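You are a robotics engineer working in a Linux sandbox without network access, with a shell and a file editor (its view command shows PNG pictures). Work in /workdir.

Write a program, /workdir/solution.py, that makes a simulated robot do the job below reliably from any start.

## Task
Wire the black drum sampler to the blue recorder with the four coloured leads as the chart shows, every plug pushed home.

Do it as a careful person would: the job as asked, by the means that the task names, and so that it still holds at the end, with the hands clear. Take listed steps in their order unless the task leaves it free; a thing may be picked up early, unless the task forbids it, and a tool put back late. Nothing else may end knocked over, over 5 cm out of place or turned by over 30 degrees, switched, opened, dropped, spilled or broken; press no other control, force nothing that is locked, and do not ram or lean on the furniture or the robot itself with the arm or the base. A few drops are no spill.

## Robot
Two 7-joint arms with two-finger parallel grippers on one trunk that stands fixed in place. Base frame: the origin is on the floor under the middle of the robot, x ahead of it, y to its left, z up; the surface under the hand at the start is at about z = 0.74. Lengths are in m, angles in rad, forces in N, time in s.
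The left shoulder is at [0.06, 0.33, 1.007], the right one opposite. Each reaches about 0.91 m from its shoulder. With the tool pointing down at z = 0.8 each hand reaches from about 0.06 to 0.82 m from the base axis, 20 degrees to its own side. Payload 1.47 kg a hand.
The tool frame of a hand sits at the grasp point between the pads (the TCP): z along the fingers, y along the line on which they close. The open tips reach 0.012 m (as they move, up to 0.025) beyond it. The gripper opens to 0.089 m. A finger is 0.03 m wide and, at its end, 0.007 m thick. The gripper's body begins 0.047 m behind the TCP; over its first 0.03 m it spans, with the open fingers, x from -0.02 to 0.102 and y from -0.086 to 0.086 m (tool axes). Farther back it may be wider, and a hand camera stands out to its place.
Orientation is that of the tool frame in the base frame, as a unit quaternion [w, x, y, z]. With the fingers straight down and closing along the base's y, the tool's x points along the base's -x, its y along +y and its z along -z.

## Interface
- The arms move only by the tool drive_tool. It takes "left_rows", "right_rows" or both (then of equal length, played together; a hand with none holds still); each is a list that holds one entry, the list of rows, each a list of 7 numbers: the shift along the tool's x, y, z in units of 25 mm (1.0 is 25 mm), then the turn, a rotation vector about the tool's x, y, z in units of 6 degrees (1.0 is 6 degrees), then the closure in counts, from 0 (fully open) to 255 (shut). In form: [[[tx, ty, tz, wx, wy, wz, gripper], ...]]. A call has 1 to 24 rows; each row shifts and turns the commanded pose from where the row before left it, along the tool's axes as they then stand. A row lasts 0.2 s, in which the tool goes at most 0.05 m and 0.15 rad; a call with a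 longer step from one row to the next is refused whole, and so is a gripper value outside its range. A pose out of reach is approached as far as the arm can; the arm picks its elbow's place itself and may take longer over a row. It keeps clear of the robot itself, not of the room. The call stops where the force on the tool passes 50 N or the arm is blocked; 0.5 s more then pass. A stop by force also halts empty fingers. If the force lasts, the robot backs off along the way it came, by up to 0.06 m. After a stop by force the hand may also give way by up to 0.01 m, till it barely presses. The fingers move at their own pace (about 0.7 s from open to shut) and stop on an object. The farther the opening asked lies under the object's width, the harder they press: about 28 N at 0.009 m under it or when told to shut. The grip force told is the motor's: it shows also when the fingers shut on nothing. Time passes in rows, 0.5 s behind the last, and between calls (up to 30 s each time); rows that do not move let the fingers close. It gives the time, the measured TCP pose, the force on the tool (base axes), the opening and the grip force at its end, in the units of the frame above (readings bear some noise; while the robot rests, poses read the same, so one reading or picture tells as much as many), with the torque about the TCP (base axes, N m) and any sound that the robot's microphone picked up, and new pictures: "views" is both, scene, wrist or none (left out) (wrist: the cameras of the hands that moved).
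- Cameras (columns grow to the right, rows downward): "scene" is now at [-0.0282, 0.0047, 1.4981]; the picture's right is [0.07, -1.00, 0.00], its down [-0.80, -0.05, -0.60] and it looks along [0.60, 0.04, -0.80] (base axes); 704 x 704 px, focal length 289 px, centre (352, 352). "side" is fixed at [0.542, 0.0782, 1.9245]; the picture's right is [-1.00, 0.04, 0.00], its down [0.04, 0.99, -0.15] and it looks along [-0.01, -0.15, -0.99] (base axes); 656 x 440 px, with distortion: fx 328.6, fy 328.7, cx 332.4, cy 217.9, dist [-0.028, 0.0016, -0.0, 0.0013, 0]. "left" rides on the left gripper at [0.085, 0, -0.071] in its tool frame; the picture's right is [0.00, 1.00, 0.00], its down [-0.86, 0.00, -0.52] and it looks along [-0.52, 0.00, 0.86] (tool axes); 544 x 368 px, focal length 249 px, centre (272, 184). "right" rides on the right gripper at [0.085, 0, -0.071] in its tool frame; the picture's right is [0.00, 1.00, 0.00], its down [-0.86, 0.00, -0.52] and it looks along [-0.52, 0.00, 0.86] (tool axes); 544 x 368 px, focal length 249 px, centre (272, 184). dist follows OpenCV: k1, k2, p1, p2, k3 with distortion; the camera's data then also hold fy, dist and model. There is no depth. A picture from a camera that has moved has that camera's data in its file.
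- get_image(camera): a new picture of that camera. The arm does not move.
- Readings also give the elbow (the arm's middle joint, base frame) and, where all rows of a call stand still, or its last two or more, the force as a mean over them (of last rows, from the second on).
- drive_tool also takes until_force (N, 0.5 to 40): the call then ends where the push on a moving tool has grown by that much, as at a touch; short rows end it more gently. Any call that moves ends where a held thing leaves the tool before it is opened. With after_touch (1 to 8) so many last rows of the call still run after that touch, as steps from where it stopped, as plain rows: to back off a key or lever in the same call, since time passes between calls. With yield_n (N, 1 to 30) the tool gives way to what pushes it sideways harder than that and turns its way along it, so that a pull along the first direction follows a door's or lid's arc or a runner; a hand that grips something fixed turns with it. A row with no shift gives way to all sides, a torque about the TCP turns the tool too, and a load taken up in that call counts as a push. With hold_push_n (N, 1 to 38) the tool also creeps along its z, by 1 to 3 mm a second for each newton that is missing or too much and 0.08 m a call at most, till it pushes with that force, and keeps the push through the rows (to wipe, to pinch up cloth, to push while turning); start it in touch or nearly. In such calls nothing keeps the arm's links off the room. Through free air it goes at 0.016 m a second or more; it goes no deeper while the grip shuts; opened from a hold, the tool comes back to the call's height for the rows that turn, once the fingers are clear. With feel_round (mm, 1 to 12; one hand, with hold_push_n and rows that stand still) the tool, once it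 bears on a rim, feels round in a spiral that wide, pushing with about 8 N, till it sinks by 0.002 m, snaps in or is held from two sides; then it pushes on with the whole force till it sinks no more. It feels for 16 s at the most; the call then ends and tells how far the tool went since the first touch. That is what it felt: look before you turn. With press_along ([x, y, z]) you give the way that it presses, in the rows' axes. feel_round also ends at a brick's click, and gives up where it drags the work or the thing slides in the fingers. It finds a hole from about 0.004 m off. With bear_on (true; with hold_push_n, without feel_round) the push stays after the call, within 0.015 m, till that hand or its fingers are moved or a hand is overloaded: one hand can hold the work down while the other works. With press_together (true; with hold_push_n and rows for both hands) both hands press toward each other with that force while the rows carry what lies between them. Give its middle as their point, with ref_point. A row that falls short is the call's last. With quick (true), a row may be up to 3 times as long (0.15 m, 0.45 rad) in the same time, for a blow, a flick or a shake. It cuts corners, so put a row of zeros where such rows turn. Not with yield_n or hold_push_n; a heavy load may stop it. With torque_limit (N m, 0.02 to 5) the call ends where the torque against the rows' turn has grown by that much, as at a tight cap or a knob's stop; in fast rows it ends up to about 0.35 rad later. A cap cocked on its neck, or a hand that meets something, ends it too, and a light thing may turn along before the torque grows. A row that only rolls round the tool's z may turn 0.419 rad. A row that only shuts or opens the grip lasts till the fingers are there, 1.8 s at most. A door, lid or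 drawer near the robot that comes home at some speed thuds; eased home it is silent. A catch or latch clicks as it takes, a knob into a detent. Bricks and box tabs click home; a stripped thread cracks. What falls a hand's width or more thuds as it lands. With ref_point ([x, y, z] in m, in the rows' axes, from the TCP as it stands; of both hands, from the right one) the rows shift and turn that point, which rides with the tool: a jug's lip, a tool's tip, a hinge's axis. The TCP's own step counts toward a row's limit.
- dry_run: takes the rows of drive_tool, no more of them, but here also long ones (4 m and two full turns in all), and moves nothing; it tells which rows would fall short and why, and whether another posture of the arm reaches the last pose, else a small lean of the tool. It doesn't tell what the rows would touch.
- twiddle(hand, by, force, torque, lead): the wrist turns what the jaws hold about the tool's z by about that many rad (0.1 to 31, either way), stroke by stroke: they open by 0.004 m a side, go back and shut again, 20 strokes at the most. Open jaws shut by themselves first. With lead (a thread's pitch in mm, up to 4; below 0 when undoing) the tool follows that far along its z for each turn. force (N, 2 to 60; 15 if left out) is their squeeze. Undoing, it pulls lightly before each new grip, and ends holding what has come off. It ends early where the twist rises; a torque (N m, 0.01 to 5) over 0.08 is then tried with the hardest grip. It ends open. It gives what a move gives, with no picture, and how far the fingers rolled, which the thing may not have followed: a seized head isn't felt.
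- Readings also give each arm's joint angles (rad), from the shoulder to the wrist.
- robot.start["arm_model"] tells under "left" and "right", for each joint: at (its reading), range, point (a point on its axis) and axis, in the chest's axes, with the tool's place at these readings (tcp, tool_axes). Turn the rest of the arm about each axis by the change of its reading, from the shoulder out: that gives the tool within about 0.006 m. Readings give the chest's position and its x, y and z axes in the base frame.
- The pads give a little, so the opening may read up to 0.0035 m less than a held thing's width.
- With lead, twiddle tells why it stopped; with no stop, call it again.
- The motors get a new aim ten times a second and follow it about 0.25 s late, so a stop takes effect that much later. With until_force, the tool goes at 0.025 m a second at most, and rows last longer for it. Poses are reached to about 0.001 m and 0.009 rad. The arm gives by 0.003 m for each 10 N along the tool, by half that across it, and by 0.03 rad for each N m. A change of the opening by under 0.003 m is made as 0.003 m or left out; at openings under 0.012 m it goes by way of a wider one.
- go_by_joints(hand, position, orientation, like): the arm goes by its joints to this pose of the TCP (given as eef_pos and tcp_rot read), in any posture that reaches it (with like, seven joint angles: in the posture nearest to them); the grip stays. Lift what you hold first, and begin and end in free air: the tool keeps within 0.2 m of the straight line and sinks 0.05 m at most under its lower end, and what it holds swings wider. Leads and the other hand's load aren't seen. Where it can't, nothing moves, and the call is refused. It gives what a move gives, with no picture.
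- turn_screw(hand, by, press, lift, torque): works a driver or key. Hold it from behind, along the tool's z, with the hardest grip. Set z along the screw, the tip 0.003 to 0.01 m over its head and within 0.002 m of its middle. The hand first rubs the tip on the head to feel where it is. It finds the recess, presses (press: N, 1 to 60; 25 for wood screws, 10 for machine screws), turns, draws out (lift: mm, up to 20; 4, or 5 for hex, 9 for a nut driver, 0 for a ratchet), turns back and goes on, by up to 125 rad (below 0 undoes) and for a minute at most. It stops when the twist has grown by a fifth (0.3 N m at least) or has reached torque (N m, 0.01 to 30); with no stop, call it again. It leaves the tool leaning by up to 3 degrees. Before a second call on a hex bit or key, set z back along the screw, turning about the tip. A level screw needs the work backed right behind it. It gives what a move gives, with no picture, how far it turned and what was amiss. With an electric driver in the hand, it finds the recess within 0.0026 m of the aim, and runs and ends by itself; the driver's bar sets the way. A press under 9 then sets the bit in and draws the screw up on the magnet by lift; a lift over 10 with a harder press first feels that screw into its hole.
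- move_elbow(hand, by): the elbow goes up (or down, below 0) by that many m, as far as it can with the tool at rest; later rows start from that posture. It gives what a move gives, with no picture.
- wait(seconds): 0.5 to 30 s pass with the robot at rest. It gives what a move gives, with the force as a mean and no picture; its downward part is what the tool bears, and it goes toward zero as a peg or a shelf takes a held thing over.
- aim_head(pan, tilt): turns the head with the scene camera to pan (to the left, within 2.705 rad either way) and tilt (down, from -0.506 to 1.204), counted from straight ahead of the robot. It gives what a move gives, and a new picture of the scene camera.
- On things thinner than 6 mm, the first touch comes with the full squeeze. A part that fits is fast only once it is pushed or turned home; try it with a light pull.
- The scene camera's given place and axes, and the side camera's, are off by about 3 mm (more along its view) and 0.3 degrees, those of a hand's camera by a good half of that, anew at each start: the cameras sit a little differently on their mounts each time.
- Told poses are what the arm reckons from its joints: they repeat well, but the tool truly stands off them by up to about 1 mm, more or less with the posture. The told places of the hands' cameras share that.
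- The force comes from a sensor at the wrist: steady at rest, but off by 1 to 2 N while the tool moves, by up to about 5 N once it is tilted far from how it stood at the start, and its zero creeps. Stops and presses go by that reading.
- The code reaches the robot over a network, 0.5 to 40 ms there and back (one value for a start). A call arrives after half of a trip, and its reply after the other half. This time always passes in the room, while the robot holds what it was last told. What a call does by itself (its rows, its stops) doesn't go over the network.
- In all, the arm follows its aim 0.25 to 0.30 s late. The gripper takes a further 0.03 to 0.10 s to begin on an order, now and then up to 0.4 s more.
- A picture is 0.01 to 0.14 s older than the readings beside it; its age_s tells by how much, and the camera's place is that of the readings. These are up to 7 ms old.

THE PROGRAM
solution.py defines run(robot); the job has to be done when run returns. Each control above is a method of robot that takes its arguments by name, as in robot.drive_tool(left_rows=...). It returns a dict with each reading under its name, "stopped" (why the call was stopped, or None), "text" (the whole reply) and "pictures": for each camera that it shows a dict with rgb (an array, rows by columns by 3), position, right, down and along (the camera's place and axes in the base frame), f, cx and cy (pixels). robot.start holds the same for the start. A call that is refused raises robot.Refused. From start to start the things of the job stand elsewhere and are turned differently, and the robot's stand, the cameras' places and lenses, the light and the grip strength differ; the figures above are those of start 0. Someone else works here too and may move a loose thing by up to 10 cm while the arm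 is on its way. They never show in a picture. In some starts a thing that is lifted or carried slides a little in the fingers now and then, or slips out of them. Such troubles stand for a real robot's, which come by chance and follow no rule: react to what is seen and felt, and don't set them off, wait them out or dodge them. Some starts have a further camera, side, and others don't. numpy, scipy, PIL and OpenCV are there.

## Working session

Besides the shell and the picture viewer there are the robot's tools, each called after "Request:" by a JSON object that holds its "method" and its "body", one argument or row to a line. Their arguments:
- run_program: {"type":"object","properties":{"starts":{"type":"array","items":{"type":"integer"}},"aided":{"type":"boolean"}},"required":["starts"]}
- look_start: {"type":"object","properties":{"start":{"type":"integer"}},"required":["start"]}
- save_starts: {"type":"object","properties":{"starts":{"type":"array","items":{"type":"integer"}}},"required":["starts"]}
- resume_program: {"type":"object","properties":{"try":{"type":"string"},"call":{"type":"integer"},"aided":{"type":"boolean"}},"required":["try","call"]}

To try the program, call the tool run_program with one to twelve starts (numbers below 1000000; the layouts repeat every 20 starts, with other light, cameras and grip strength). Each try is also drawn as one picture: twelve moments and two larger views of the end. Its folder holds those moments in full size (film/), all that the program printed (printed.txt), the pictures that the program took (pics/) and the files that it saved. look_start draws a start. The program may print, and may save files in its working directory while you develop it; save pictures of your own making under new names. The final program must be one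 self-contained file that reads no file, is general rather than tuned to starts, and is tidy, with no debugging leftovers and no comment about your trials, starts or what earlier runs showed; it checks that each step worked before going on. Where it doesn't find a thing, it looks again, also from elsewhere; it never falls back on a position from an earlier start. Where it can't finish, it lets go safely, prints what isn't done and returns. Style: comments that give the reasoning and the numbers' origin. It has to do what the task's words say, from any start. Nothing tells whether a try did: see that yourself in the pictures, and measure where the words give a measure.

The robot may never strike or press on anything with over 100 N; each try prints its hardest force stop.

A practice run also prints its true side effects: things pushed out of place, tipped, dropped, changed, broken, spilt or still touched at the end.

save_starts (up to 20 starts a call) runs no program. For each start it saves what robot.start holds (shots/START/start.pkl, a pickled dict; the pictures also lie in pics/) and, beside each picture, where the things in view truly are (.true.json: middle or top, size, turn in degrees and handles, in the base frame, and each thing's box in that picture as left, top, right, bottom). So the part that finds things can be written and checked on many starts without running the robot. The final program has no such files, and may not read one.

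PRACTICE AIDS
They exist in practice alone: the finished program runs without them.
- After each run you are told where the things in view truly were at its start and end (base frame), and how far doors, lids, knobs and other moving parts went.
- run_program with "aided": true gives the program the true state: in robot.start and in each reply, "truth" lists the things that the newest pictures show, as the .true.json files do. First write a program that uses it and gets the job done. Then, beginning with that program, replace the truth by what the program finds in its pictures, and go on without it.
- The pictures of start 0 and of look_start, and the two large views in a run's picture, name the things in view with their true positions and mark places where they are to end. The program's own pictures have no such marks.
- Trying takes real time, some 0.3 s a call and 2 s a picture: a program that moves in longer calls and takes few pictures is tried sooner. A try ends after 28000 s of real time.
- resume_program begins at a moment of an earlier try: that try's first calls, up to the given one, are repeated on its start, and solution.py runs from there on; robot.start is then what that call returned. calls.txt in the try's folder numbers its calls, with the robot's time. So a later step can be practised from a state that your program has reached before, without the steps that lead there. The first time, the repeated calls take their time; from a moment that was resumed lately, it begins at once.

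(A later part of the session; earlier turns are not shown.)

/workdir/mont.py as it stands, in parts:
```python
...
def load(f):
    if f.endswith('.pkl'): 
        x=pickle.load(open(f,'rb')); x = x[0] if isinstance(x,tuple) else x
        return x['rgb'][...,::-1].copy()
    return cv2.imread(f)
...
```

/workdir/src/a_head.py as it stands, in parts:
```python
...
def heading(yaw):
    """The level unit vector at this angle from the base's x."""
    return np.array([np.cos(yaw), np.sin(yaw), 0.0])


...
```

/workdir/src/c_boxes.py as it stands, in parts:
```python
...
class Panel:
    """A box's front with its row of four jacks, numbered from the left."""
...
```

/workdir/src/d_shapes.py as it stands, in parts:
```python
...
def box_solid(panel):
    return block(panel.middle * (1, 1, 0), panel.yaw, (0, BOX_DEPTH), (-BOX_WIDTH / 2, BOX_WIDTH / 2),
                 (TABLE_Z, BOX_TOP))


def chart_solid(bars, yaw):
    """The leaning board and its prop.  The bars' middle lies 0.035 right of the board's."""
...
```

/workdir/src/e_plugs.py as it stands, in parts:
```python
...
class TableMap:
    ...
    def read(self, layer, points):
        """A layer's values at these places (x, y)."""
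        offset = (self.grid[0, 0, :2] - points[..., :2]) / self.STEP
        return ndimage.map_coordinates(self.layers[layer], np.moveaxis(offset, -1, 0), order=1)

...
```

```bash
cd /workdir && cat src/f_hand.py
```

```text
# ---------------------------------------------------------------------------------------------
# A hand

class Trouble(Exception):
    """A step did not go as planned.  The hand lets go, and the plug is looked for anew."""


def tool_rotation(yaw, pitch=0.0, roll=0.0):
    """Fingers down, the camera behind them as seen along yaw; pitch leans their tips forward."""
    return Rotation.from_euler("ZXY", [yaw, roll, -pitch]).as_matrix() @ np.diag([-1.0, 1.0, -1.0])


def steps_between(start, end, shift, turn):
    """Evenly spaced poses (position, rotation) after start, up to end, no farther apart than given."""
    change = Rotation.from_matrix(start[1].T @ end[1]).as_rotvec()
    count = int(max(np.linalg.norm(end[0] - start[0]) / shift, np.linalg.norm(change) / turn)) + 1
    return [(start[0] + (end[0] - start[0]) * part, start[1] @ Rotation.from_rotvec(change * part).as_matrix())
            for part in np.arange(1, count + 1) / count]


def steps_along(path, shift, turn):
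    return [pose for start, end in zip(path, path[1:]) for pose in steps_between(start, end, shift, turn)]


def shifted(pose, shift):
    return pose[0] + shift, pose[1]


def clearance(path, gap, solids):
    """The least room between the gripper and the solids on a path of poses."""
    shape = gripper_points(gap)
    points = np.concatenate([position + shape @ rotation.T
                             for position, rotation in path[:1] + steps_along(path, 0.015, 0.15)])
    return min(solid.distance(points) for solid in solids)


class Hand:
    """One arm with its gripper and camera, and its newest readings."""

    def __init__(self, robot, name):
        self.robot, self.name = robot, name
        self.side = 1 if name == "left" else -1
        self.shoulder = np.array([0.06, self.side * 0.33, 1.007])
        self.rest = np.array([0.34, self.side * 0.60, 1.08]), tool_rotation(self.side * 1.3)
        self.resting = False
        self.closure = 0
        self.note(robot.start)

    def note(self, reply):
        w, x, y, z = reply[self.name + "_tcp_rot"]
        self.pose = np.array(reply[self.name + "_eef_pos"]), Rotation.from_quat([x, y, z, w]).as_matrix()
        self.gap = reply[self.name + "_finger_gap"]
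        self.force = np.array(reply[self.name + "_ft_force"])
        self.torque = np.array(reply[self.name + "_wrist_torque"])
        self.stopped = reply["stopped"]

    def rows(self, path, shift, turn):
        poses = [self.pose] + steps_along([self.pose] + path, shift, turn)
        return [[*(a[1].T @ (b[0] - a[0]) / 0.025).tolist(),
                 *(Rotation.from_matrix(a[1].T @ b[1]).as_rotvec(degrees=True) / 6).tolist(), self.closure]
                for a, b in zip(poses, poses[1:])]

    def drive(self, rows, **options):
        """Plays rows till they end or are stopped; tells whether a snap was heard."""
        snapped = self.resting = False
        for first in range(0, len(rows), 24):
            reply = self.robot.drive_tool(**{self.name + "_rows": [rows[first:first + 24]]}, views="none", **options)
            self.note(reply)
            snapped |= "snap" in reply["text"]
            if self.stopped:
                break
        return snapped

    def move(self, *path, step=0.04, **options):
        """Goes through free air along the poses; anything that stops the hand is trouble."""
        self.drive(self.rows(list(path), step, 3 * step if step > 0.02 else 0.06), **options)
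        if self.stopped or np.linalg.norm(self.pose[0] - path[-1][0]) > 0.015:
            raise Trouble(f"the {self.name} hand did not get where it should: {self.stopped or 'out of reach'}")

    def settle(self, pose):
        """Takes out what is left between the reading and a pose that the hand has just gone to."""
        for _ in range(3):
            turn = Rotation.from_matrix(self.pose[1].T @ pose[1]).magnitude()
            if np.linalg.norm(self.pose[0] - pose[0]) > 0.0006 or turn > 0.008:
                self.move(pose)

    def feel(self, shift, force, step):
        """Goes straight on till the push has grown by this force; tells whether a snap was heard."""
        return self.drive(self.rows([shifted(self.pose, shift)], step, 1.0), until_force=force)

    def open_to(self, gap):
        self.closure = int(round(255 * (1 - gap / 0.089)))
        self.drive([[0, 0, 0, 0, 0, 0, self.closure]])

    def may_reach(self, pose):
        """A quick guess from the arm's model: the wrist's axis lies 0.247 behind the TCP and 0.076
        aside of the fingers' line, and the straight arm ends 0.648 from the shoulder."""
        away = pose[0] - self.shoulder
        along = away @ pose[1][:, 2]
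        wrist = np.hypot(along - 0.247, np.sqrt(away @ away - along ** 2) - 0.076)
        # The last joint's limit leaves little turn toward the other arm, and much away from it.
        outward = self.side * wrap(np.arctan2(-pose[1][0, 1], pose[1][1, 1]) - np.arctan2(away[1], away[0]))
        return 0.2 < wrist < 0.635 and -0.6 < outward < 2.9

    def reaches(self, path):
        reply = self.robot.dry_run(**{self.name + "_rows": [self.rows(path, 1.0, 1.6)]})
        return "every row is in reach" in reply["text"]

    def look(self):
        return View(self.robot.get_image(camera=self.name)["pictures"][self.name])

    def fingers(self):
        return finger_solids(*self.pose, self.gap)

    def go_to_rest(self):
        """Out to its own side, in the posture (elbow up) from which the last joint has most room."""
        if not self.resting:
            x, y, z, w = Rotation.from_matrix(self.rest[1]).as_quat().tolist()
            self.note(self.robot.go_by_joints(hand=self.name, position=self.rest[0].tolist(), orientation=[w, x, y, z],
                                              like=[-0.75, -0.26, 0, 1.93, 0, 1.47, -2.5]))
            self.resting = True
```

```bash
cd /workdir && cat src/g_job.py dev.py
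```

```text
# ---------------------------------------------------------------------------------------------
# The job

GRIP_AT = 0.024       # from the tail; leaves 0.008 between the fingers and the panel at home
CARRY_Z = JACK_Z + 0.032
SAFE_Z = BOX_TOP + 0.085
HOVER = 0.085
LOOK_GAP = 0.034


def grip_pose(point, yaw, pitch):
    """The fingertips round this point, their lowest corner 1 mm over the table."""
    rotation = tool_rotation(yaw, pitch)
    tips = np.array([*point[:2], TABLE_Z + 0.001 + 0.014 * np.sin(abs(pitch))])
    return tips - TIP_Z * rotation[:, 2], rotation


class Hold:
    """How a plug sits in the fingers: the tool's pitch against it, and its grip point in the tool's frame."""

    def __init__(self, pitch, pose, point):
        self.pitch = pitch
        self.point = pose[1].T @ (point - pose[0])

    def tool(self, point, yaw, roll=0.0):
        """The tool's pose that puts the plug's grip point there, the plug level along yaw."""
        rotation = tool_rotation(yaw, self.pitch, roll)
        return point - rotation @ self.point, rotation


class Job:
    def __init__(self, robot):
        self.robot = robot
        self.hands = [Hand(robot, "left"), Hand(robot, "right")]
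        self.panels = {}      # by hand and box: each hand goes by what its own camera saw
        self.solids = []
        self.loose = []       # the plugs last seen on the table
        self.home = set()     # (colour, box)

    # -- moving about

    def use(self, hand):
        """Clears the table of the other hand."""
        for other in self.hands:
            if other is not hand:
                self.retire(other)

    def retire(self, hand):
        if not hand.resting:
            hand.move(shifted(hand.pose, max(1.0 - hand.pose[0][2], 0) * Z))
            hand.go_to_rest()

    def route(self, hand, pose):
        """From where the hand is to a pose, over the boxes and in front of the chart."""
        def raised(p):
            return shifted(p, max(SAFE_Z - p[0][2], 0) * Z)

        start, end = raised(hand.pose), raised(pose)
        path = [start, end, pose]
        if self.solids and clearance([start, end], LOOK_GAP, self.solids) < 0.02:
            path[1:1] = [shifted(p, min(self.middle[0] - 0.05 - p[0][0], 0) * X) for p in (start, end)]
        return path

    def travel(self, hand, pose):
        self.use(hand)
        hand.move(*self.route(hand, pose))

    # -- the boxes and the chart

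    def survey(self):
        for hand in self.hands:
            hand.go_to_rest()
        recorder = find_recorder(View(self.robot.aim_head(pan=0.0, tilt=0.85)["pictures"]["scene"]))
        self.middle = recorder + BOX_SPACING / 2 * Y
        labels = {}
        for hand in self.hands[::-1]:
            sightings = {"sampler": [], "recorder": []}
            for aside in (0.07, -0.07):
                self.travel(hand, (self.middle + (-0.09, hand.side * aside, 0.115), tool_rotation(0, 0.35)))
                view = hand.look()
                for box, pixels in find_jack_rows(view, self.middle).items():
                    sightings[box].append((view, pixels))
            self.panels[hand] = {box: fit_panel(seen) for box, seen in sightings.items()}
            for box, panel in self.panels[hand].items():
                view = min((v for v, _ in sightings[box]), key=lambda v: abs(v.position[1] - panel.middle[1]))
                labels[box] = panel_labels(view, panel)
            self.middle = np.mean([panel.middle for panel in self.panels[hand].values()], axis=0)
        sampler = self.panels[hand]["sampler"]
        self.travel(hand, (sampler.middle + (-0.10, 0, 0.295), tool_rotation(0, 0.75)))
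        self.wiring, bars = read_chart(hand.look(), sampler.middle + (0.215, 0, 0.12), labels)
        self.solids = [box_solid(panel) for panel in self.panels[hand].values()] + [chart_solid(bars, sampler.yaw)]

    def jack(self, hand, colour, box):
        """Where this lead's jack is on a box, and the box's yaw."""
        panel = self.panels[hand][box]
        return np.array([*panel.jack(self.wiring[colour][box])[:2], JACK_Z]), panel.yaw

    def plugged_solids(self, hand):
        return [block(*self.jack(hand, colour, box), (-BARREL_END - 0.005, 0), (-0.008, 0.008), (-0.008, 0.008))
                for colour, box in self.home]

    # -- finding plugs

    def scan(self, hand):
        """Takes a picture, and brings what is known of the loose plugs up to date with it."""
        view = hand.look()
        table = TableMap(view, view.on_level(view.centre, PLUG_Z), 0.64, 0.64,
                         self.solids + self.plugged_solids(hand) + hand.fingers())
        seen = [plug for colour in COLOURS if len(self.open_boxes(colour)) for plug in table.plugs(colour)]
        kept = [plug for plug in self.loose if not table.shows(plug)
                and all(np.linalg.norm(plug.middle - new.middle) > 0.02 for new in seen)]
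        self.loose = seen + kept
        return table, seen

    def open_boxes(self, colour):
        return [box for box in ("sampler", "recorder") if (colour, box) not in self.home]

    def search(self, hand, spot):
        """Looks down on this spot (from the boxes' middle)."""
        x, y = self.middle[:2] + spot
        yaw = np.arctan2(y - hand.shoulder[1], x - hand.shoulder[0])
        yaw = hand.side * max(hand.side * yaw, 0)
        for pitch, back in ((-0.15, 0.0), (0.15, 0.13)):
            pose = np.array([x, y, 0.98]) - (back + 0.0) * heading(yaw), tool_rotation(yaw, pitch)
            if hand.may_reach(pose):
                self.travel(hand, pose)
                return self.scan(hand)

    def find(self, colour):
        """The loose plugs of a lead; looks round till it has them all."""
        def known():
            return sorted((p for p in self.loose if p.colour == colour), key=lambda p: -p.score)

        spots = [(hand, np.array([x, hand.side * y])) for hand in self.hands
                 for x, y in ((-0.14, 0.17), (-0.10, 0.36), (0.05, 0.33), (-0.16, 0.0))]
        hint = self.hints.get(colour, np.zeros(2))
        spots.sort(key=lambda s: (s[0].resting, np.linalg.norm(self.middle[:2] + s[1] - hint)))
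        for hand, spot in spots:
            if len(known()) >= len(self.open_boxes(colour)):
                break
            self.search(hand, spot)
        return known()[:len(self.open_boxes(colour))]

    # -- planning

    def barrel_grips(self, hand, plug, pitches):
        """The ways to take a plug by its barrel: (pose, opening, pitch), the plainest first."""
        others = [p.solid() for p in self.loose if p is not plug] + self.plugged_solids(hand)
        for skew, pitch in sorted(itertools.product((0, 0.2, -0.2, 0.4, -0.4), pitches), key=lambda s: abs(s[0]) + s[1]):
            pose = grip_pose(plug.at(GRIP_AT), plug.yaw + skew, pitch)
            gap = 0.026 + 0.03 * abs(skew)
            if (hand.may_reach(pose) and hand.may_reach(shifted(pose, HOVER * Z))
                    and clearance([pose], gap, self.solids) > 0.005 and clearance([pose], gap, others + self.solids) > 0):
                yield pose, gap, pitch

    def carry_path(self, hand, start, hold, colour, box, roll):
        """From a grip on the table to just before the jack: up, back, across in front of the boxes, down."""
        jack, yaw = self.jack(hand, colour, box)
        ready = jack - (PLUG_LENGTH - GRIP_AT + 0.010) * heading(yaw)
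        lifted = shifted(start, (CARRY_Z - PLUG_Z) * Z)
        lane = self.middle[0] - 0.10
        back = shifted(lifted, min(lane - lifted[0][0], 0) * X)
        over = hold.tool(np.array([lane, ready[1], CARRY_Z]), yaw, roll)
        return [lifted, back, over, hold.tool(ready + 0.02 * Z, yaw, roll), hold.tool(ready, yaw, roll)]

    def direct_plans(self, plug, box):
        """The ways in which one hand may take the plug and push it home."""
        for hand in sorted(self.hands, key=lambda h: -h.side * (plug.middle[1] - self.middle[1])):
            for pose, gap, pitch in self.barrel_grips(hand, plug, (0.0, 0.14, 0.28)):
                hold = Hold(pitch, pose, plug.at(GRIP_AT))
                for roll in (0.0, -0.25 * hand.side, -0.5 * hand.side):
                    path = self.carry_path(hand, pose, hold, plug.colour, box, roll)
                    path.append(shifted(path[-1], 0.05 * X))
                    if all(hand.may_reach(p) for p in path):
                        yield hand, pose, gap, pitch, roll, path
                        break

    # -- handling a plug

    def close_up(self, hand, plug, pose):
        """Looks at the plug from over the grip; returns it as it lies now."""
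        self.travel(hand, shifted(pose, HOVER * Z))
        _, seen = self.scan(hand)
        near = [p for p in seen if p.colour == plug.colour and np.linalg.norm(p.middle - plug.middle) < 0.02
                and abs(wrap(p.yaw - plug.yaw)) < 0.25]
        if not near:
            self.loose = [p for p in self.loose if p is not plug]
            raise Trouble("the plug no longer lies where it was seen")
        return near[0]

    def pinch(self, hand, pose, gap):
        """Comes down round something, feels for the table and shuts the fingers just over it."""
        hand.open_to(gap)
        hand.move(shifted(pose, HOVER * Z), shifted(pose, 0.02 * Z), step=0.02)
        hand.settle(shifted(pose, 0.02 * Z))
        hand.feel(-0.016 * Z, 3, 0.004)
        if not hand.stopped:
            hand.feel(-0.012 * Z, 2.5, 0.0008)
        felt = hand.pose[0][2] - pose[0][2] + 0.001
        log("felt table at", round(felt * 1000, 1), hand.force, bool(hand.stopped))
        if not hand.stopped or felt > 0.006:
            raise Trouble("the fingers did not come down on the table")
        level = TABLE_Z + felt
        hand.move(shifted(hand.pose, 0.001 * Z))
        hand.open_to(0.0)
        return level

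    def put_in(self, plug, box, hand, pose, gap, pitch, roll):
        hand.open_to(LOOK_GAP)
        skew = wrap(np.arctan2(-pose[1][0, 1], pose[1][1, 1]) - plug.yaw)
        plug = self.close_up(hand, plug, pose)
        check_plug(plug)
        pose = grip_pose(plug.at(GRIP_AT), plug.yaw + skew, pitch)
        level = self.pinch(hand, pose, gap)
        self.hints[plug.colour] = plug.middle[:2]
        self.loose = [p for p in self.loose if p.colour != plug.colour]
        log("gap", hand.gap)
        if abs(hand.gap - 2 * BARREL_R) > 0.003:
            raise Trouble("the fingers did not shut on the barrel")
        hold = Hold(pitch, hand.pose, np.array([*plug.at(GRIP_AT)[:2], level + BARREL_R]))
        hold.point[1] = 0
        record(hand, "gripped", hold, plug)
        path = self.carry_path(hand, hand.pose, hold, plug.colour, box, roll)
        hand.move(*path, step=0.02)
        hand.settle(path[-1])
        record(hand, "ready", hold, plug)
        if abs(hand.gap - 2 * BARREL_R) > 0.003:
            raise Trouble("the plug slipped out")
        jack, yaw = self.jack(hand, plug.colour, box)
        def depth():
            return (hand.pose[0] + hand.pose[1] @ hold.point - jack) @ heading(yaw) + PLUG_LENGTH - GRIP_AT
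        snapped = hand.feel(0.022 * heading(yaw), 6, 0.002)
        log("first", round(depth() * 1000, 1), hand.force, bool(hand.stopped), snapped, (hand.pose[0] - path[-1][0]) * 1000)
        if hand.stopped and depth() < 0.008:
            record(hand, "missed", hold, plug)
            hand.move(path[-1])
            raise Trouble("the pin missed the jack")
        for _ in range(14):
            snapped |= hand.feel(0.003 * heading(yaw), 30, 0.0015)
            log("   ", round(depth() * 1000, 1), hand.force, bool(hand.stopped), snapped)
            if snapped or -hand.force[0] > 48:
                break
        record(hand, "home", hold, plug)
        hand.move(shifted(hand.pose, -0.002 * heading(yaw)))
        hand.open_to(0.024)
        hand.move(shifted(hand.pose, -0.03 * hand.pose[1][:, 2]), step=0.02)
        if not snapped:
            raise Trouble("no snap")
        self.home.add((plug.colour, box))

    def next_plug(self, colour):
        plugs = self.find(colour)
        if not plugs:
            raise Trouble("no plug found")
        boxes = self.open_boxes(colour)
        if len(boxes) == 1:
            return plugs[0], boxes[0]
        on_left = np.mean([p.middle[1] for p in plugs]) > self.middle[1]
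        plugs.sort(key=lambda p: p.middle[1])
        return (plugs[0], "recorder") if on_left else (plugs[-1], "sampler")

    def work_on(self, colour):
        plug, box = self.next_plug(colour)
        for hand, pose, gap, pitch, roll, path in itertools.islice(self.direct_plans(plug, box), 12):
            self.use(hand)
            if hand.reaches(self.route(hand, shifted(pose, HOVER * Z)) + [pose] + path):
                log(colour, box, hand.name, "at", plug.middle[:2] - self.middle[:2], round(plug.yaw, 2), "gap", gap, "pitch", pitch, "roll", roll)
                return self.put_in(plug, box, hand, pose, gap, pitch, roll)
            log("dry run fails")
        log("NO PLAN", colour, plug.middle[:2] - self.middle[:2], round(plug.yaw, 2))
        return "skip"

    def run(self):
        self.hints = {}
        self.survey()
        for hand in self.hands:
            for spot in ((-0.10, 0.33), (0.05, 0.33)):
                self.search(hand, np.array([spot[0], hand.side * spot[1]]))
        order = sorted(COLOURS, key=lambda c: min([abs(p.middle[1] - self.middle[1]) for p in self.loose if p.colour == c] + [1]))
        for colour in order:
            for attempt in range(4):
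                if not self.open_boxes(colour):
                    break
                try:
                    if self.work_on(colour) == "skip":
                        break
                except Trouble as trouble:
                    log("TROUBLE", colour, trouble)
                    for hand in self.hands:
                        if not hand.resting:
                            hand.open_to(0.026)
                            hand.move(shifted(hand.pose, 0.05 * Z))
        for hand in self.hands:
            self.retire(hand)


def run(robot):
    Job(robot).run()


# ---- development hooks
import pickle as _pk
np.set_printoptions(precision=3, suppress=True, linewidth=200)
_S = {"truth": None, "t": 0, "n": 0, "rec": [], "calls": 0}
_LOG = open("log.txt", "w")
def log(*a):
    print("%6.1f #%d" % (_S["t"], _S["calls"]), *a, file=_LOG, flush=True)
def _true_plugs(colour):
    return [t for t in _S["truth"] or [] if t["name"] == colour + " plug"]
def check_plug(plug):
    T = _true_plugs(plug.colour)
    if T:
        t = min(T, key=lambda t: np.linalg.norm(t["centre"] - plug.at(0.038))); e = plug.at(0.038) - t["centre"]
        log("  seen-true along %.1f across %.1f z %.1f yaw %.1f tilt %d score %.2f" % (e @ heading(plug.yaw) * 1e3, np.cross(heading(plug.yaw), e)[2] * 1e3, e[2] * 1e3, np.degrees(wrap(plug.yaw - np.radians(t["yaw"] + 90))), t["tilt"], plug.score))
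def record(hand, what, hold, plug):
    r = hand.robot.get_image(camera=hand.name)
    T = _true_plugs(plug.colour); p = hand.pose[0] + hand.pose[1] @ hold.point + (0.038 - GRIP_AT) * np.cross(hand.pose[1][:, 1], Z)
    t = min(T, key=lambda t: np.linalg.norm(t["centre"] - p)) if T else None
    if t: log("  ", what, "true-model", ((t["centre"] - p) * 1000).round(1), "yaw", t["yaw"] + 90, "tilt", t["tilt"], "gap", hand.gap)
    _S["n"] += 1
    _pk.dump(dict(pic=r["pictures"][hand.name], what=what, pose=hand.pose, gap=hand.gap, colour=plug.colour, true=t, pitch=hold.pitch, point=hold.point), open("rec%02d_%s.pkl" % (_S["n"], what), "wb"))
class _Spy:
    def __init__(s, r): s._r = r; s.start = r.start; s.Refused = r.Refused
    def __getattr__(s, k):
        f = getattr(s._r, k)
        def call(**kw):
            r = f(**kw); _S["calls"] += 1
            if r.get("truth"): _S["truth"] = r["truth"]
            _S["t"] = r.get("time_s", _S["t"])
            for line in r["text"].split("\n"):
                if line.startswith("heard") or "out of reach" in line or "fall short" in line or "left the" in line: log("   >", k, line[:200])
            if r.get("stopped") and "as much as was asked" not in r["stopped"]: log("   > STOP", r["stopped"][:200])
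            return r
        return call
_run = run
def run(robot):
    _run(_Spy(robot)); log("END")
```

```bash
cd /workdir && ls runs | tail -30; ls runs/008_start18; ls runs/008_start18/film; ls shots/0 shots/0/*; cat shots/0/pics/000_scene.true.json | head -c 2500; ls sv; cat base.py kin.py mont.py
```

```text
005_start0
006_start0
006_start1
006_start10
006_start11
006_start2
006_start3
006_start4
006_start5
006_start6
006_start7
006_start8
006_start9
007_start12
007_start13
007_start14
007_start15
007_start16
007_start17
007_start18
007_start19
008_start13
008_start18
008_start5
008_start9
009_start9
010_start9
011_start9
012_start9
013_start12
calls.txt
film
film.png
log.txt
pics
printed.txt
rec01_gripped.pkl
rec02_ready.pkl
rec03_home.pkl
rec04_gripped.pkl
rec05_ready.pkl
rec06_missed.pkl
rec07_gripped.pkl
rec08_ready.pkl
rec09_missed.pkl
rec10_gripped.pkl
rec11_ready.pkl
rec12_missed.pkl
rec13_gripped.pkl
rec14_ready.pkl
rec15_home.pkl
rec16_gripped.pkl
rec17_ready.pkl
rec18_home.pkl
rec19_gripped.pkl
rec20_ready.pkl
rec21_home.pkl
rec22_gripped.pkl
rec23_ready.pkl
rec24_home.pkl
rec25_gripped.pkl
rec26_ready.pkl
rec27_home.pkl
rec28_gripped.pkl
rec29_ready.pkl
rec30_home.pkl
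solution.py
00_0s.png
01_24s.png
02_50s.png
03_75s.png
04_96s.png
05_121s.png
06_147s.png
07_182s.png
08_232s.png
09_290s.png
10_365s.png
11_452s.png
shots/0/start.pkl

shots/0:
pics
start.pkl

shots/0/pics:
000_left.json
000_left.png
000_left.true.json
000_right.json
000_right.png
000_right.true.json
000_scene.json
000_scene.png
000_scene.true.json
000_side.json
000_side.png
000_side.true.json
{"time_s": 0.0, "things": [{"name": "red lead", "centre": [0.407, 0.349, 0.743], "corners": [[0.319, 0.33, 0.741], [0.355, 0.285, 0.742], [0.515, 0.377, 0.747], [0.488, 0.426, 0.747]], "top_z": 0.747, "box": [232, 350, 268, 407]}, {"name": "red plug", "centre": [0.52, 0.443, 0.747], "size": [0.014, 0.014, 0.076], "yaw": -61.0, "tilt": 90, "foot_top_z": [0.74, 0.754], "box": [228, 339, 234, 356]}, {"name": "red plug", "centre": [0.547, 0.395, 0.747], "size": [0.014, 0.014, 0.076], "yaw": -61.0, "tilt": 90, "foot_top_z": [0.74, 0.754], "box": [244, 334, 251, 350]}, {"name": "yellow lead", "centre": [0.619, -0.226, 0.743], "corners": [[0.532, -0.245, 0.742], [0.705, -0.275, 0.747], [0.738, -0.23, 0.747], [0.543, -0.189, 0.742]], "top_z": 0.747, "box": [420, 310, 444, 359]}, {"name": "yellow plug", "centre": [0.767, -0.251, 0.747], "size": [0.014, 0.014, 0.076], "yaw": -125.0, "tilt": 90, "foot_top_z": [0.74, 0.754]}, {"name": "yellow plug", "centre": [0.735, -0.296, 0.747], "size": [0.014, 0.014, 0.076], "yaw": -125.0, "tilt": 90, "foot_top_z": [0.74, 0.754]}, {"name": "green lead", "centre": [0.478, 0.213, 0.743], "corners": [[0.39, 0.207, 0.742], [0.409, 0.163, 0.742], [0.59, 0.224, 0.747], [0.571, 0.277, 0.747]], "top_z": 0.747, "box": [283, 335, 313, 389]}, {"name": "green plug", "centre": [0.604, 0.289, 0.747], "size": [0.014, 0.014, 0.076], "yaw": -70.0, "tilt": 90, "foot_top_z":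 [0.74, 0.754], "box": [280, 322, 285, 339]}, {"name": "green plug", "centre": [0.624, 0.237, 0.747], "size": [0.014, 0.014, 0.076], "yaw": -70.0, "tilt": 90, "foot_top_z": [0.74, 0.754], "box": [296, 319, 301, 336]}, {"name": "white lead", "centre": [0.573, -0.373, 0.743], "corners": [[0.488, -0.373, 0.742], [0.67, -0.43, 0.747], [0.685, -0.376, 0.747], [0.498, -0.326, 0.742]], "top_z": 0.747, "box": [464, 323, 490, 372]}, {"name": "white plug", "centre": [0.72, -0.386, 0.747], "size": [0.014, 0.014, 0.076], "yaw": -106.0, "tilt": 90, "foot_top_z": [0.74, 0.754], "box": [472, 308, 477, 323]}, {"name": "white plug", "centre": [0.705, -0.44, 0.747], "size": [0.014, 0.014, 0.076], "yaw": -106.0, "tilt": 90, "foot_top_z": [0.74, 0.754], "box": [488, 312, 493, 328]}, {"name": "wiring chart", "centre": [0.822, 0.107, 0.873], "size": [0.42, 0.193, 0.265], "yaw": -92.0, "tilt": 0, "foot_top_z": [0.74, 1.005], "box": [284, 217, 405, 311]}]}0.pkl
1.pkl
10.pkl
11.pkl
12.pkl
13.pkl
14.pkl
15.pkl
16.pkl
17.pkl
18.pkl
19.pkl
2.pkl
3.pkl
4.pkl
5.pkl
6.pkl
7.pkl
8.pkl
9.pkl
panels.pkl
import numpy as np, cv2, pickle
from scipy.spatial.transform import Rotation as Rot

def quat_R(q):
    return Rot.from_quat([q[1], q[2], q[3], q[0]]).as_matrix()
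DOWN = np.diag([-1.0, 1.0, -1.0])
def tool_R(yaw=0.0, pitch=0.0):
    # pitch>0: fingers lean forward
    return Rot.from_euler('z', yaw).as_matrix() @ Rot.from_euler('y', -pitch).as_matrix() @ DOWN

class Rig:
    def __init__(s, robot):
        s.r = robot; s.last = robot.start; s.grip = {'left': 0, 'right': 0}; s.n = 0
    def pose(s, h):
        return np.array(s.last[h + '_eef_pos']), quat_R(s.last[h + '_tcp_rot'])
    def rows(s, h, way, grip, step=0.04, turn=0.12):
        p, R = s.pose(h); out = []
        for q, S in way:
            q = np.array(q, float)
            rv = Rot.from_matrix(R.T @ S).as_rotvec()
            n = max(1, int(np.ceil(max(np.linalg.norm(q - p) / step, np.linalg.norm(rv) / turn))))
            d = (q - p) / n; dR = Rot.from_rotvec(rv / n).as_matrix()
            for i in range(n):
                out.append([*(R.T @ d / 0.025), *(np.degrees(rv / n) / 6), grip]); R = R @ dR
            p = q
        return [[float(v) for v in r] for r in out]
    def move(s, h, p, R=None, grip=None, step=0.04, turn=0.12, views='none', **kw):
        if grip is not None: s.grip[h] = grip
        if R is None: R = s.pose(h)[1]
        rows = s.rows(h, [(p, R)], s.grip[h], step, turn)
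        while rows:
            part, rows = rows[:24], rows[24:]
            s.last = s.r.drive_tool(**{h + '_rows': [part]}, views=views if not rows else 'none', **kw)
            if s.last['stopped']: print('stopped', s.last['stopped']); break
        return s.last
    def save(s, name, pic):
        pickle.dump((pic, {k: v for k, v in s.last.items() if k != 'pictures'}), open(name + '.pkl', 'wb'))
    def shot(s, cam, name):
        r = s.r.get_image(camera=cam)
        s.save(name, r['pictures'][cam]); return r
import pickle, numpy as np
from scipy.spatial.transform import Rotation as Rot
from scipy.optimize import least_squares
from base import tool_R
S=pickle.load(open('shots/0/start.pkl','rb'))
def fk(h,q):
    m=S['arm_model'][h]; T=np.eye(4); pts=[]
    for a,p,ax,qi in zip(m['at'],m['point'],m['axis'],q):
        pts.append((T@[*p,1])[:3]+[0,0,1.007])
        R=Rot.from_rotvec(np.array(ax)/np.linalg.norm(ax)*(qi-a)).as_matrix(); M=np.eye(4); M[:3,:3]=R; M[:3,3]=p-R@p; T=T@M
    return (T@[*m['tcp'],1])[:3]+[0,0,1.007], T[:3,:3]@np.array(m['tool_axes']).T, pts
def ik(h,p,R,q0,j1=None):
    def r(q):
        a,B,_=fk(h,q); return np.r_[(a-p)*10,Rot.from_matrix(B.T@R).as_rotvec(),(q[0]-j1) if j1 is not None else 0,1e-3*(q-q0)]
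    s=least_squares(r,q0); return s.x,s.cost
if __name__=='__main__':
    np.set_printoptions(precision=2,suppress=True)
    print(S['arm_model']['right']['axis'][0], S['arm_model']['right']['range'])
    for pos,yaw in (([0.34,0.60,1.08],1.3),([0.36,0.66,1.02],1.2),([0.42,0.62,1.02],0.9),([0.40,0.55,1.05],0.6)):
      for j1 in (-0.8,-1.2,-1.6,-2.0,-2.3):
        q,c=ik('left',np.array(pos),tool_R(yaw),np.array([j1,0.5,-j1-.7,1.9,0,1.4,-2.4]),j1); print(pos,yaw,q,'%.4f'%c,'elbow',fk('left',q)[2][3])
import sys, pickle, numpy as np, cv2
def load(f):
    if f.endswith('.pkl'): 
        x=pickle.load(open(f,'rb')); x = x[0] if isinstance(x,tuple) else x
        return x['rgb'][...,::-1].copy()
    return cv2.imread(f)
out=sys.argv[1]; cols=int(sys.argv[2]); sc=float(sys.argv[3]); ims=[]
for f in sys.argv[4:]:
    im=load(f)
    if im.shape[:2]==(368,544): im=im[::-1,::-1].copy()
    im=cv2.resize(im,None,fx=sc,fy=sc,interpolation=cv2.INTER_CUBIC if sc>1 else cv2.INTER_AREA)
    cv2.putText(im,f.split('/')[-1][:-4],(5,18),0,.6,(0,255,255),2); ims.append(im)
H=max(i.shape[0] for i in ims); W=max(i.shape[1] for i in ims)
ims=[cv2.copyMakeBorder(i,0,H-i.shape[0],0,W-i.shape[1],0) for i in ims]
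while len(ims)%cols: ims.append(ims[0]*0)
cv2.imwrite(out,np.vstack([np.hstack(ims[i:i+cols]) for i in range(0,len(ims),cols)]))
```

View /workdir/start0/pics/000_side.png

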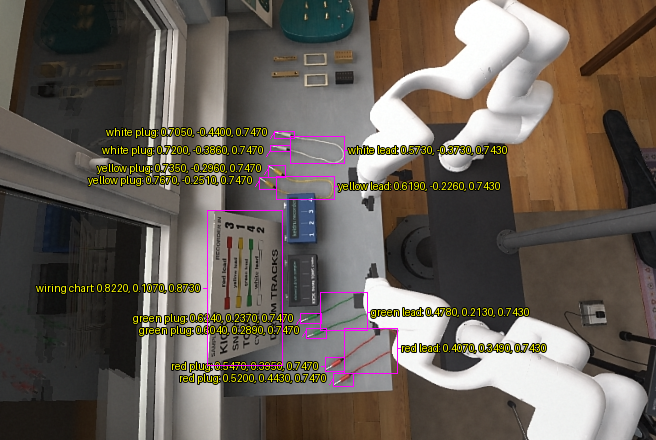

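```bash
cd /workdir && cat t_plugs.py t_boxes.py | head -80; python3 - <<'E'
import pickle
d=pickle.load(open('sv/0.pkl','rb')); print(type(d), d.keys() if isinstance(d,dict) else len(d))
p=pickle.load(open('sv/panels.pkl','rb')); print(type(p), list(p.items())[0] if isinstance(p,dict) else p[0])
E
```

```text
import pickle, glob, sys, time
exec(''.join(open(f).read() for f in sorted(glob.glob('src/[a-e]_*.py'))))
np.set_printoptions(precision=3, suppress=True)
PLUG_SCORE=0.08
P=pickle.load(open('sv/panels.pkl','rb')); E=[]; crops=[]; fp=[]
for s in range(20):
    d=pickle.load(open(f'sv/{s}.pkl','rb')); pan={k:Panel(*v) for k,v in P[s].items()}
    mid=(pan['sampler'].middle+pan['recorder'].middle)/2
    T={}
    for k in d:
        for t in d[k]['truth']:
            if 'plug' in t['name']: T.setdefault((t['name'][0],round(t['centre'][0],2),round(t['centre'][1],2)),t)
            if t['name']=='wiring chart': ch=t
    solids=[box_solid(p) for p in pan.values()]+[chart_solid(np.array(ch['centre'])+[-0.02,-0.035,0.023],0)]
    best={k:0 for k in T}
    for k in ('left_near','left_far','right_near','right_far'):
        v=View(d[k]['pic']); sg=1 if k[0]=='l' else -1; t0=time.time()
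        m=TableMap(v,mid+[-0.02,sg*0.33,0],0.6,0.6,solids+finger_solids(*d[k]['pose'],0.089))
        for c in COLOURS:
            for p in m.plugs(c):
                cen=p.at(0.038); key=min(T,key=lambda q:np.linalg.norm(T[q]['centre'][:2]-cen[:2])); t=T[key]
                e=cen[:2]-t['centre'][:2]; ey=wrap(p.yaw-np.radians(t['yaw']+90))
                g=plane_grid(p.middle,-heading(p.yaw+np.pi/2),-heading(p.yaw),0.05,0.12,0.0007); im=np.clip(v.sample(g),0,255).astype(np.uint8)[...,::-1].copy()
                cv2.putText(im,'%d%s %.2f'%(s,c[0],p.score),(0,12),0,.4,(0,255,255),1)
                if key[0]==c[0] and np.linalg.norm(e)<0.012 and abs(ey)<0.5:
                    h=heading(np.radians(t['yaw']+90)); E.append((COLOURS.index(c),e@h[:2]*1000,np.cross(h,[*e,0])[2]*1000,np.degrees(ey),p.score)); best[key]=max(best[key],p.score)
                    crops.append((p.score,im))
                else: fp.append((p.score,im))
    print(s,'%.1fs'%(time.time()-t0),' '.join('%s%.2f'%(k[0],v) for k,v in sorted(best.items())))
E=np.array(E)
for i,c in enumerate(COLOURS): e=E[(E[:,0]==i)&(E[:,4]>.55)]; print(c,len(e),e[:,1:].mean(0),e[:,1:].std(0),abs(e[:,1:4]).max(0))
crops.sort(key=lambda c:c[0]); fp.sort(key=lambda c:-c[0]); print(len(fp))
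ims=[c[1] for c in crops[:44]]+([c[1] for c in fp[:44]]+[crops[0][1]*0]*44)[:44]
cv2.imwrite('tmp/m.png',np.vstack([np.hstack(ims[i:i+22]) for i in range(0,88,22)]))
import pickle, glob
exec(''.join(open(f).read() for f in sorted(glob.glob('src/[abc]_*.py'))))
np.set_printoptions(precision=4, suppress=True)
_mw=match_writing
def match_writing(a,b):
    if any(g is None for g in a+b): print('none',end=' '); return None
    l=np.array([[np.sum(x*y) for y in b] for x in a]); t=sorted(l[range(4),o].sum() for o in itertools.permutations(range(4)))
    print('(%.2f %.2f)'%(t[-1],t[-1]-t[-2]),end=' '); G.append(np.hstack(a+b)); return _mw(a,b)
G=[]; out={}
for s in range(20):
    d=pickle.load(open(f'sv/{s}.pkl','rb'))
    c=find_recorder(View(d['head']['pic'])); print(s,c[:2].round(3),end=' ')
    about=c+0.105*Y; P={}; labels={}
    for h in ('right','left'):
        S={'sampler':[],'recorder':[]}
        for k in ('_j1','_j2'):
            v=View(d[h+k]['pic'])
            for n,px in find_jack_rows(v,about).items(): S[n].append((v,px))
        for n in S:
            if not S[n]: print(h,n,'MISSING'); continue
            P[n]=fit_panel(S[n]); print(len(S[n]),(P[n].middle*1000).round(1),'%.1f'%np.degrees(P[n].yaw),end=' ')
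            v=min((v for v,_ in S[n]),key=lambda v:abs(v.position[1]-P[n].middle[1])); labels[n]=panel_labels(v,P[n])
    out[s]={n:[*P[n].middle,P[n].yaw] for n in P}
    r=read_chart(View(d['chart']['pic']),P["sampler"].middle+[0.215,0,0.12],labels)
    tr=[t['centre'] for k in d for t in d[k]['truth'] if t['name']=='wiring chart']
    print(r and ([(v['sampler'],v['recorder']) for v in r[0].values()]==[(0,2),(1,0),(2,3),(3,1)], (r[1]-tr[0]).round(3)), (tr[0]-P['sampler'].middle).round(3)[:2])
pickle.dump(out,open('sv/panels.pkl','wb'))
G=np.vstack(G); cv2.imwrite('tmp/m.png',np.clip(G*2500+80,0,255))
<class 'dict'> dict_keys(['head', 'left_near', 'left_far', 'chart', 'left_j1', 'left_j2', 'right_near', 'right_far', 'right_j1', 'right_j2'])
<class 'dict'> (0, {'sampler': [np.float64(0.5918821476053632), np.float64(0.10622365509060393), np.float64(0.7856847477216035), np.float64(-0.0012553342561678138)], 'recorder': [np.float64(0.5913438082142403), np.float64(-0.10381842002769329), np.float64(0.7858562398091627), np.float64(-0.0023042342775408185)]})
```

View /workdir/runs/008_start18/film/11_452s.png

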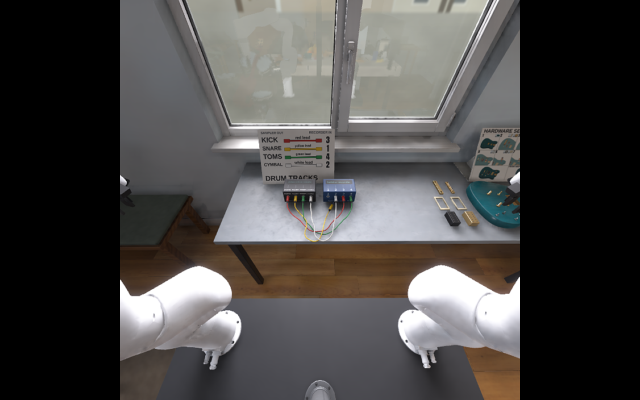

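```bash
cd /workdir && cat > t_layouts.py <<'E'
import pickle, glob
exec(''.join(open(f).read() for f in sorted(glob.glob('src/[a-f]_*.py'))))
P=pickle.load(open('sv/panels.pkl','rb'))
L={}; tiles=[]
for s in range(20):
    d=pickle.load(open(f'sv/{s}.pkl','rb')); pan={k:Panel(*v) for k,v in P[s].items()}
    mid=(pan['sampler'].middle+pan['recorder'].middle)/2
    T={}; C={}
    for k in d:
        for t in d[k]['truth']:
            if 'plug' in t['name']: T.setdefault((t['name'][0],round(t['centre'][0],2),round(t['centre'][1],2)),t)
            if 'lead' in t['name']: C[t['name']]=t
            if t['name']=='wiring chart': ch=t
    L[s]=dict(panels=P[s],plugs=[(t['name'].split()[0],np.array(t['centre']),np.radians(t['yaw']+90)) for t in T.values()],chart=np.array(ch['centre']),leads=C)
    im=np.full((230,400,3),130,np.uint8); px=lambda p:(int(200-(p[1]-mid[1])*370),int(115-(p[0]-mid[0])*370))
    for so in [box_solid(p) for p in pan.values()]+[chart_solid(np.array(ch['centre'])+[-0.02,-0.035,0.023],0)]:
        cv2.polylines(im,[cv2.convexHull(np.array([px(c) for c in so.corners]))],True,(0,0,0))
    col=dict(red=(0,0,255),yellow=(0,255,255),green=(0,255,0),white=(255,255,255))
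    for c,cen,yaw in L[s]['plugs']:
        cv2.line(im,px(cen-0.038*heading(yaw)),px(cen+0.009*heading(yaw)),col[c],4); cv2.line(im,px(cen),px(cen+0.038*heading(yaw)),col[c],1)
    for n,t in C.items(): cv2.polylines(im,[np.array([px(c) for c in t['corners']])],True,col[n.split()[0]])
    cv2.line(im,px(mid+[-.25,1,0]),px(mid+[-.25,-1,0]),(60,60,60))
    cv2.putText(im,'%d face %.2f y0 %.2f'%(s,mid[0],mid[1]),(3,14),0,.5,(0,0,0),1); tiles.append(cv2.copyMakeBorder(im,1,1,1,1,0))
pickle.dump(L,open('sv/layouts.pkl','wb'))
cv2.imwrite('tmp/m.png',np.vstack([np.hstack(tiles[i:i+4]) for i in range(0,20,4)]))
E
python3 t_layouts.py
```

```text
(no output)
```

View /workdir/tmp/m.png

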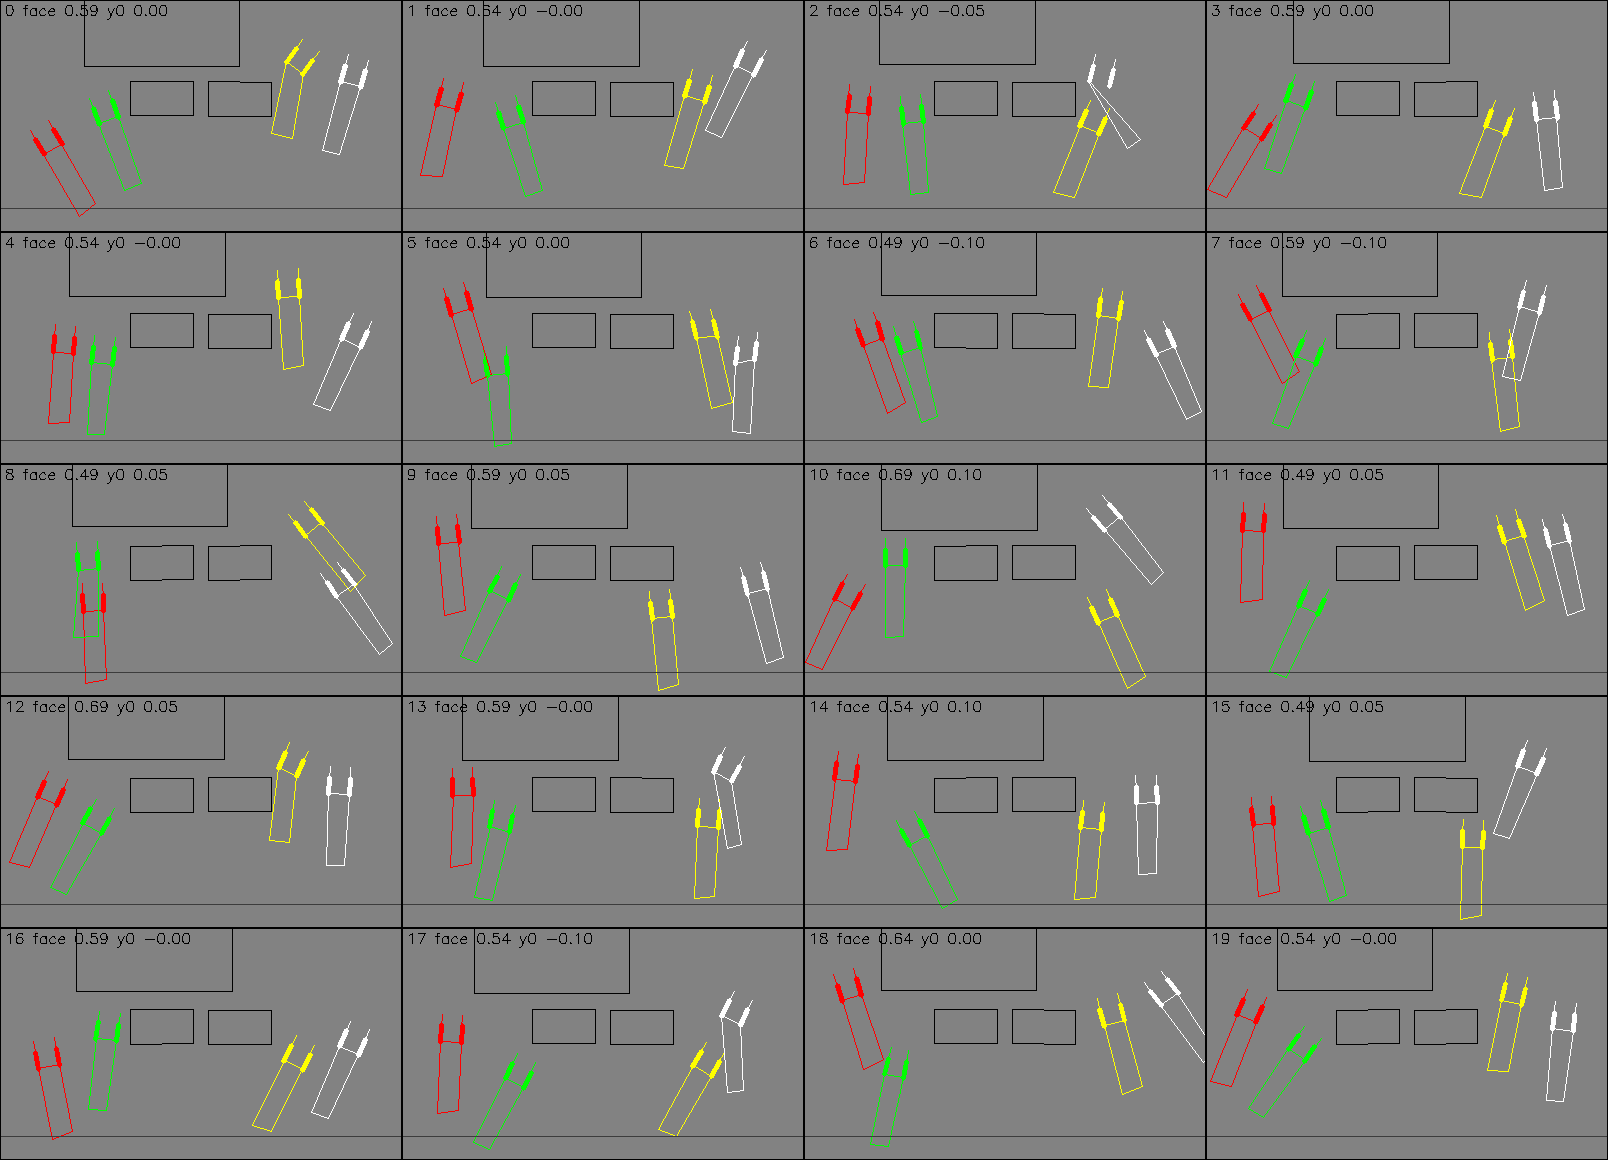

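```bash
cd /workdir && ls tmp/*.py; cat tmp/e3.py; echo ------; cat tmp/e4.py; echo -----; cat t_hand.py; for r in 011 012; do echo $r; cat runs/${r}_start9/log.txt | cut -c1-150 | head -45; done
```

```text
tmp/blue.py
tmp/e1.py
tmp/e2.py
tmp/e3.py
tmp/e4.py
def run(robot):
    r0 = robot.wait(seconds=0.5)
    class R: pass
    robot.start.update(r0)
    h = Hand(robot, "right"); h.closure = 255; p0 = h.pose; f0 = h.force
    print(r0["right_joint angles"], f0)
    def show(tag, r=None):
        if r: h.note(r)
        print(tag, ((h.pose[0] - p0[0]) * 1000).round(1), (Rotation.from_matrix(h.pose[1] @ p0[1].T).as_rotvec() * 1000).round(0), (h.force - f0).round(1), [l[:170] for l in (r["text"].split("\n") if r else []) if l.split(":")[0].split("_")[0] not in ("right", "left", "time", "chest position", "chest axes", "head pan, tilt") and not l.startswith("right j")])
    h.feel(0.008 * X, 6, 0.002)
    along = (h.pose[1].T @ X).tolist()
    r = robot.drive_tool(right_rows=[[[0,0,0,0,0,0,255]] * 8], hold_push_n=30, press_along=along, feel_round=4, views="none")
    show("D %.1f" % r["time_s"], r); print(r["text"][:900])
------
def run(robot):
    np.set_printoptions(precision=2)
    L, R = Hand(robot, "left"), Hand(robot, "right"); R.go_to_rest()
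    for like in ([-2.0, 0.6, 1.7, 2.0, -0.5, 1.45, -2.5], [-1.9, 1.1, 1.8, 2.0, -1.0, 1.4, -2.0]):
        for n, (g, yaw) in enumerate((((0.56, 0.25), -0.24), ((0.40, 0.2), 1.1), ((0.68, 0.45), -0.2), ((0.42, 0.32), 0.0))):
            x, y, z, w = Rotation.from_matrix(tool_rotation(0.7)).as_quat().tolist()
            r = robot.go_by_joints(hand="left", position=[0.42, 0.58, 1.05], orientation=[w, x, y, z], like=like); L.note(r)
            log("rest", np.array(r["left_joint angles"]), r["left_elbow"])
            for p, Rr in (((*g, 0.9), tool_rotation(yaw)), ((*g, 0.85), tool_rotation(yaw)), ((min(g[0], 0.49), g[1], 0.85), tool_rotation(yaw)), ((0.49, -0.165, 0.85), tool_rotation(0, 0, -0.25)), ((0.53, -0.165, 0.85), tool_rotation(0, 0, -0.25)), ((0.45, 0.2, 0.98), tool_rotation(0, -0.15))):
                rows = L.rows([(np.array(p), Rr)], 0.04, 0.12)
                r = robot.drive_tool(left_rows=[rows], views="none"); L.note(r)
                log("   ", p, np.array(r["left_joint angles"]), np.array(r["left_elbow"]), "SHORT" if "out of reach" in r["text"] else "")
-----
import pickle, glob, sys
exec(''.join(open(f).read() for f in sorted(glob.glob('src/[a-e]_*.py'))))
np.set_printoptions(precision=1, suppress=True)
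FY={18:(0.640,0.0),9:(0.590,0.05),5:(0.540,0.0)}
for s in (18,9,5):
    for f in sorted(glob.glob(f'runs/008_start{s}/rec*ready.pkl')):
        d=pickle.load(open(f,'rb'))
        v=View(d['pic']); p,R=d['pose']; aside=R[:,1]; fw=R@[-np.cos(d['pitch']),0,np.sin(d['pitch'])]
        tail=p+R@d['point']-0.024*fw
        r=plug_in_fingers(v,tail,fw,aside,d['colour'])
        t=d['true']; e=np.array(t['centre'])-(tail+0.038*fw)
        out='%d %s %-6s p%.2f %s true slide %.1f dz %.1f tilt %d'%(s,f.split('rec')[1][:2],d['colour'],d['pitch'],None if r is None else np.array(r)*[1000,1000,1000,1,1,1000],e@fw*1000,e[2]*1000,t['tilt'])
        if r:
            fx,y0=FY[s]; ys=y0+np.array([.165,.125,.085,.045,-.045,-.085,-.125,-.165]); jy=ys[np.argmin(abs(ys-tail[1]))]
            tip=tail+0.076*fw
            q=ring_over_pin(v,tip+0.01*fw,0.0); 
            out+=' | aside %.1f (true %.1f)'%(((q-tip)@aside-r[2])*1000,(jy-t['centre'][1])*1000)
        print(out)
011
012
```

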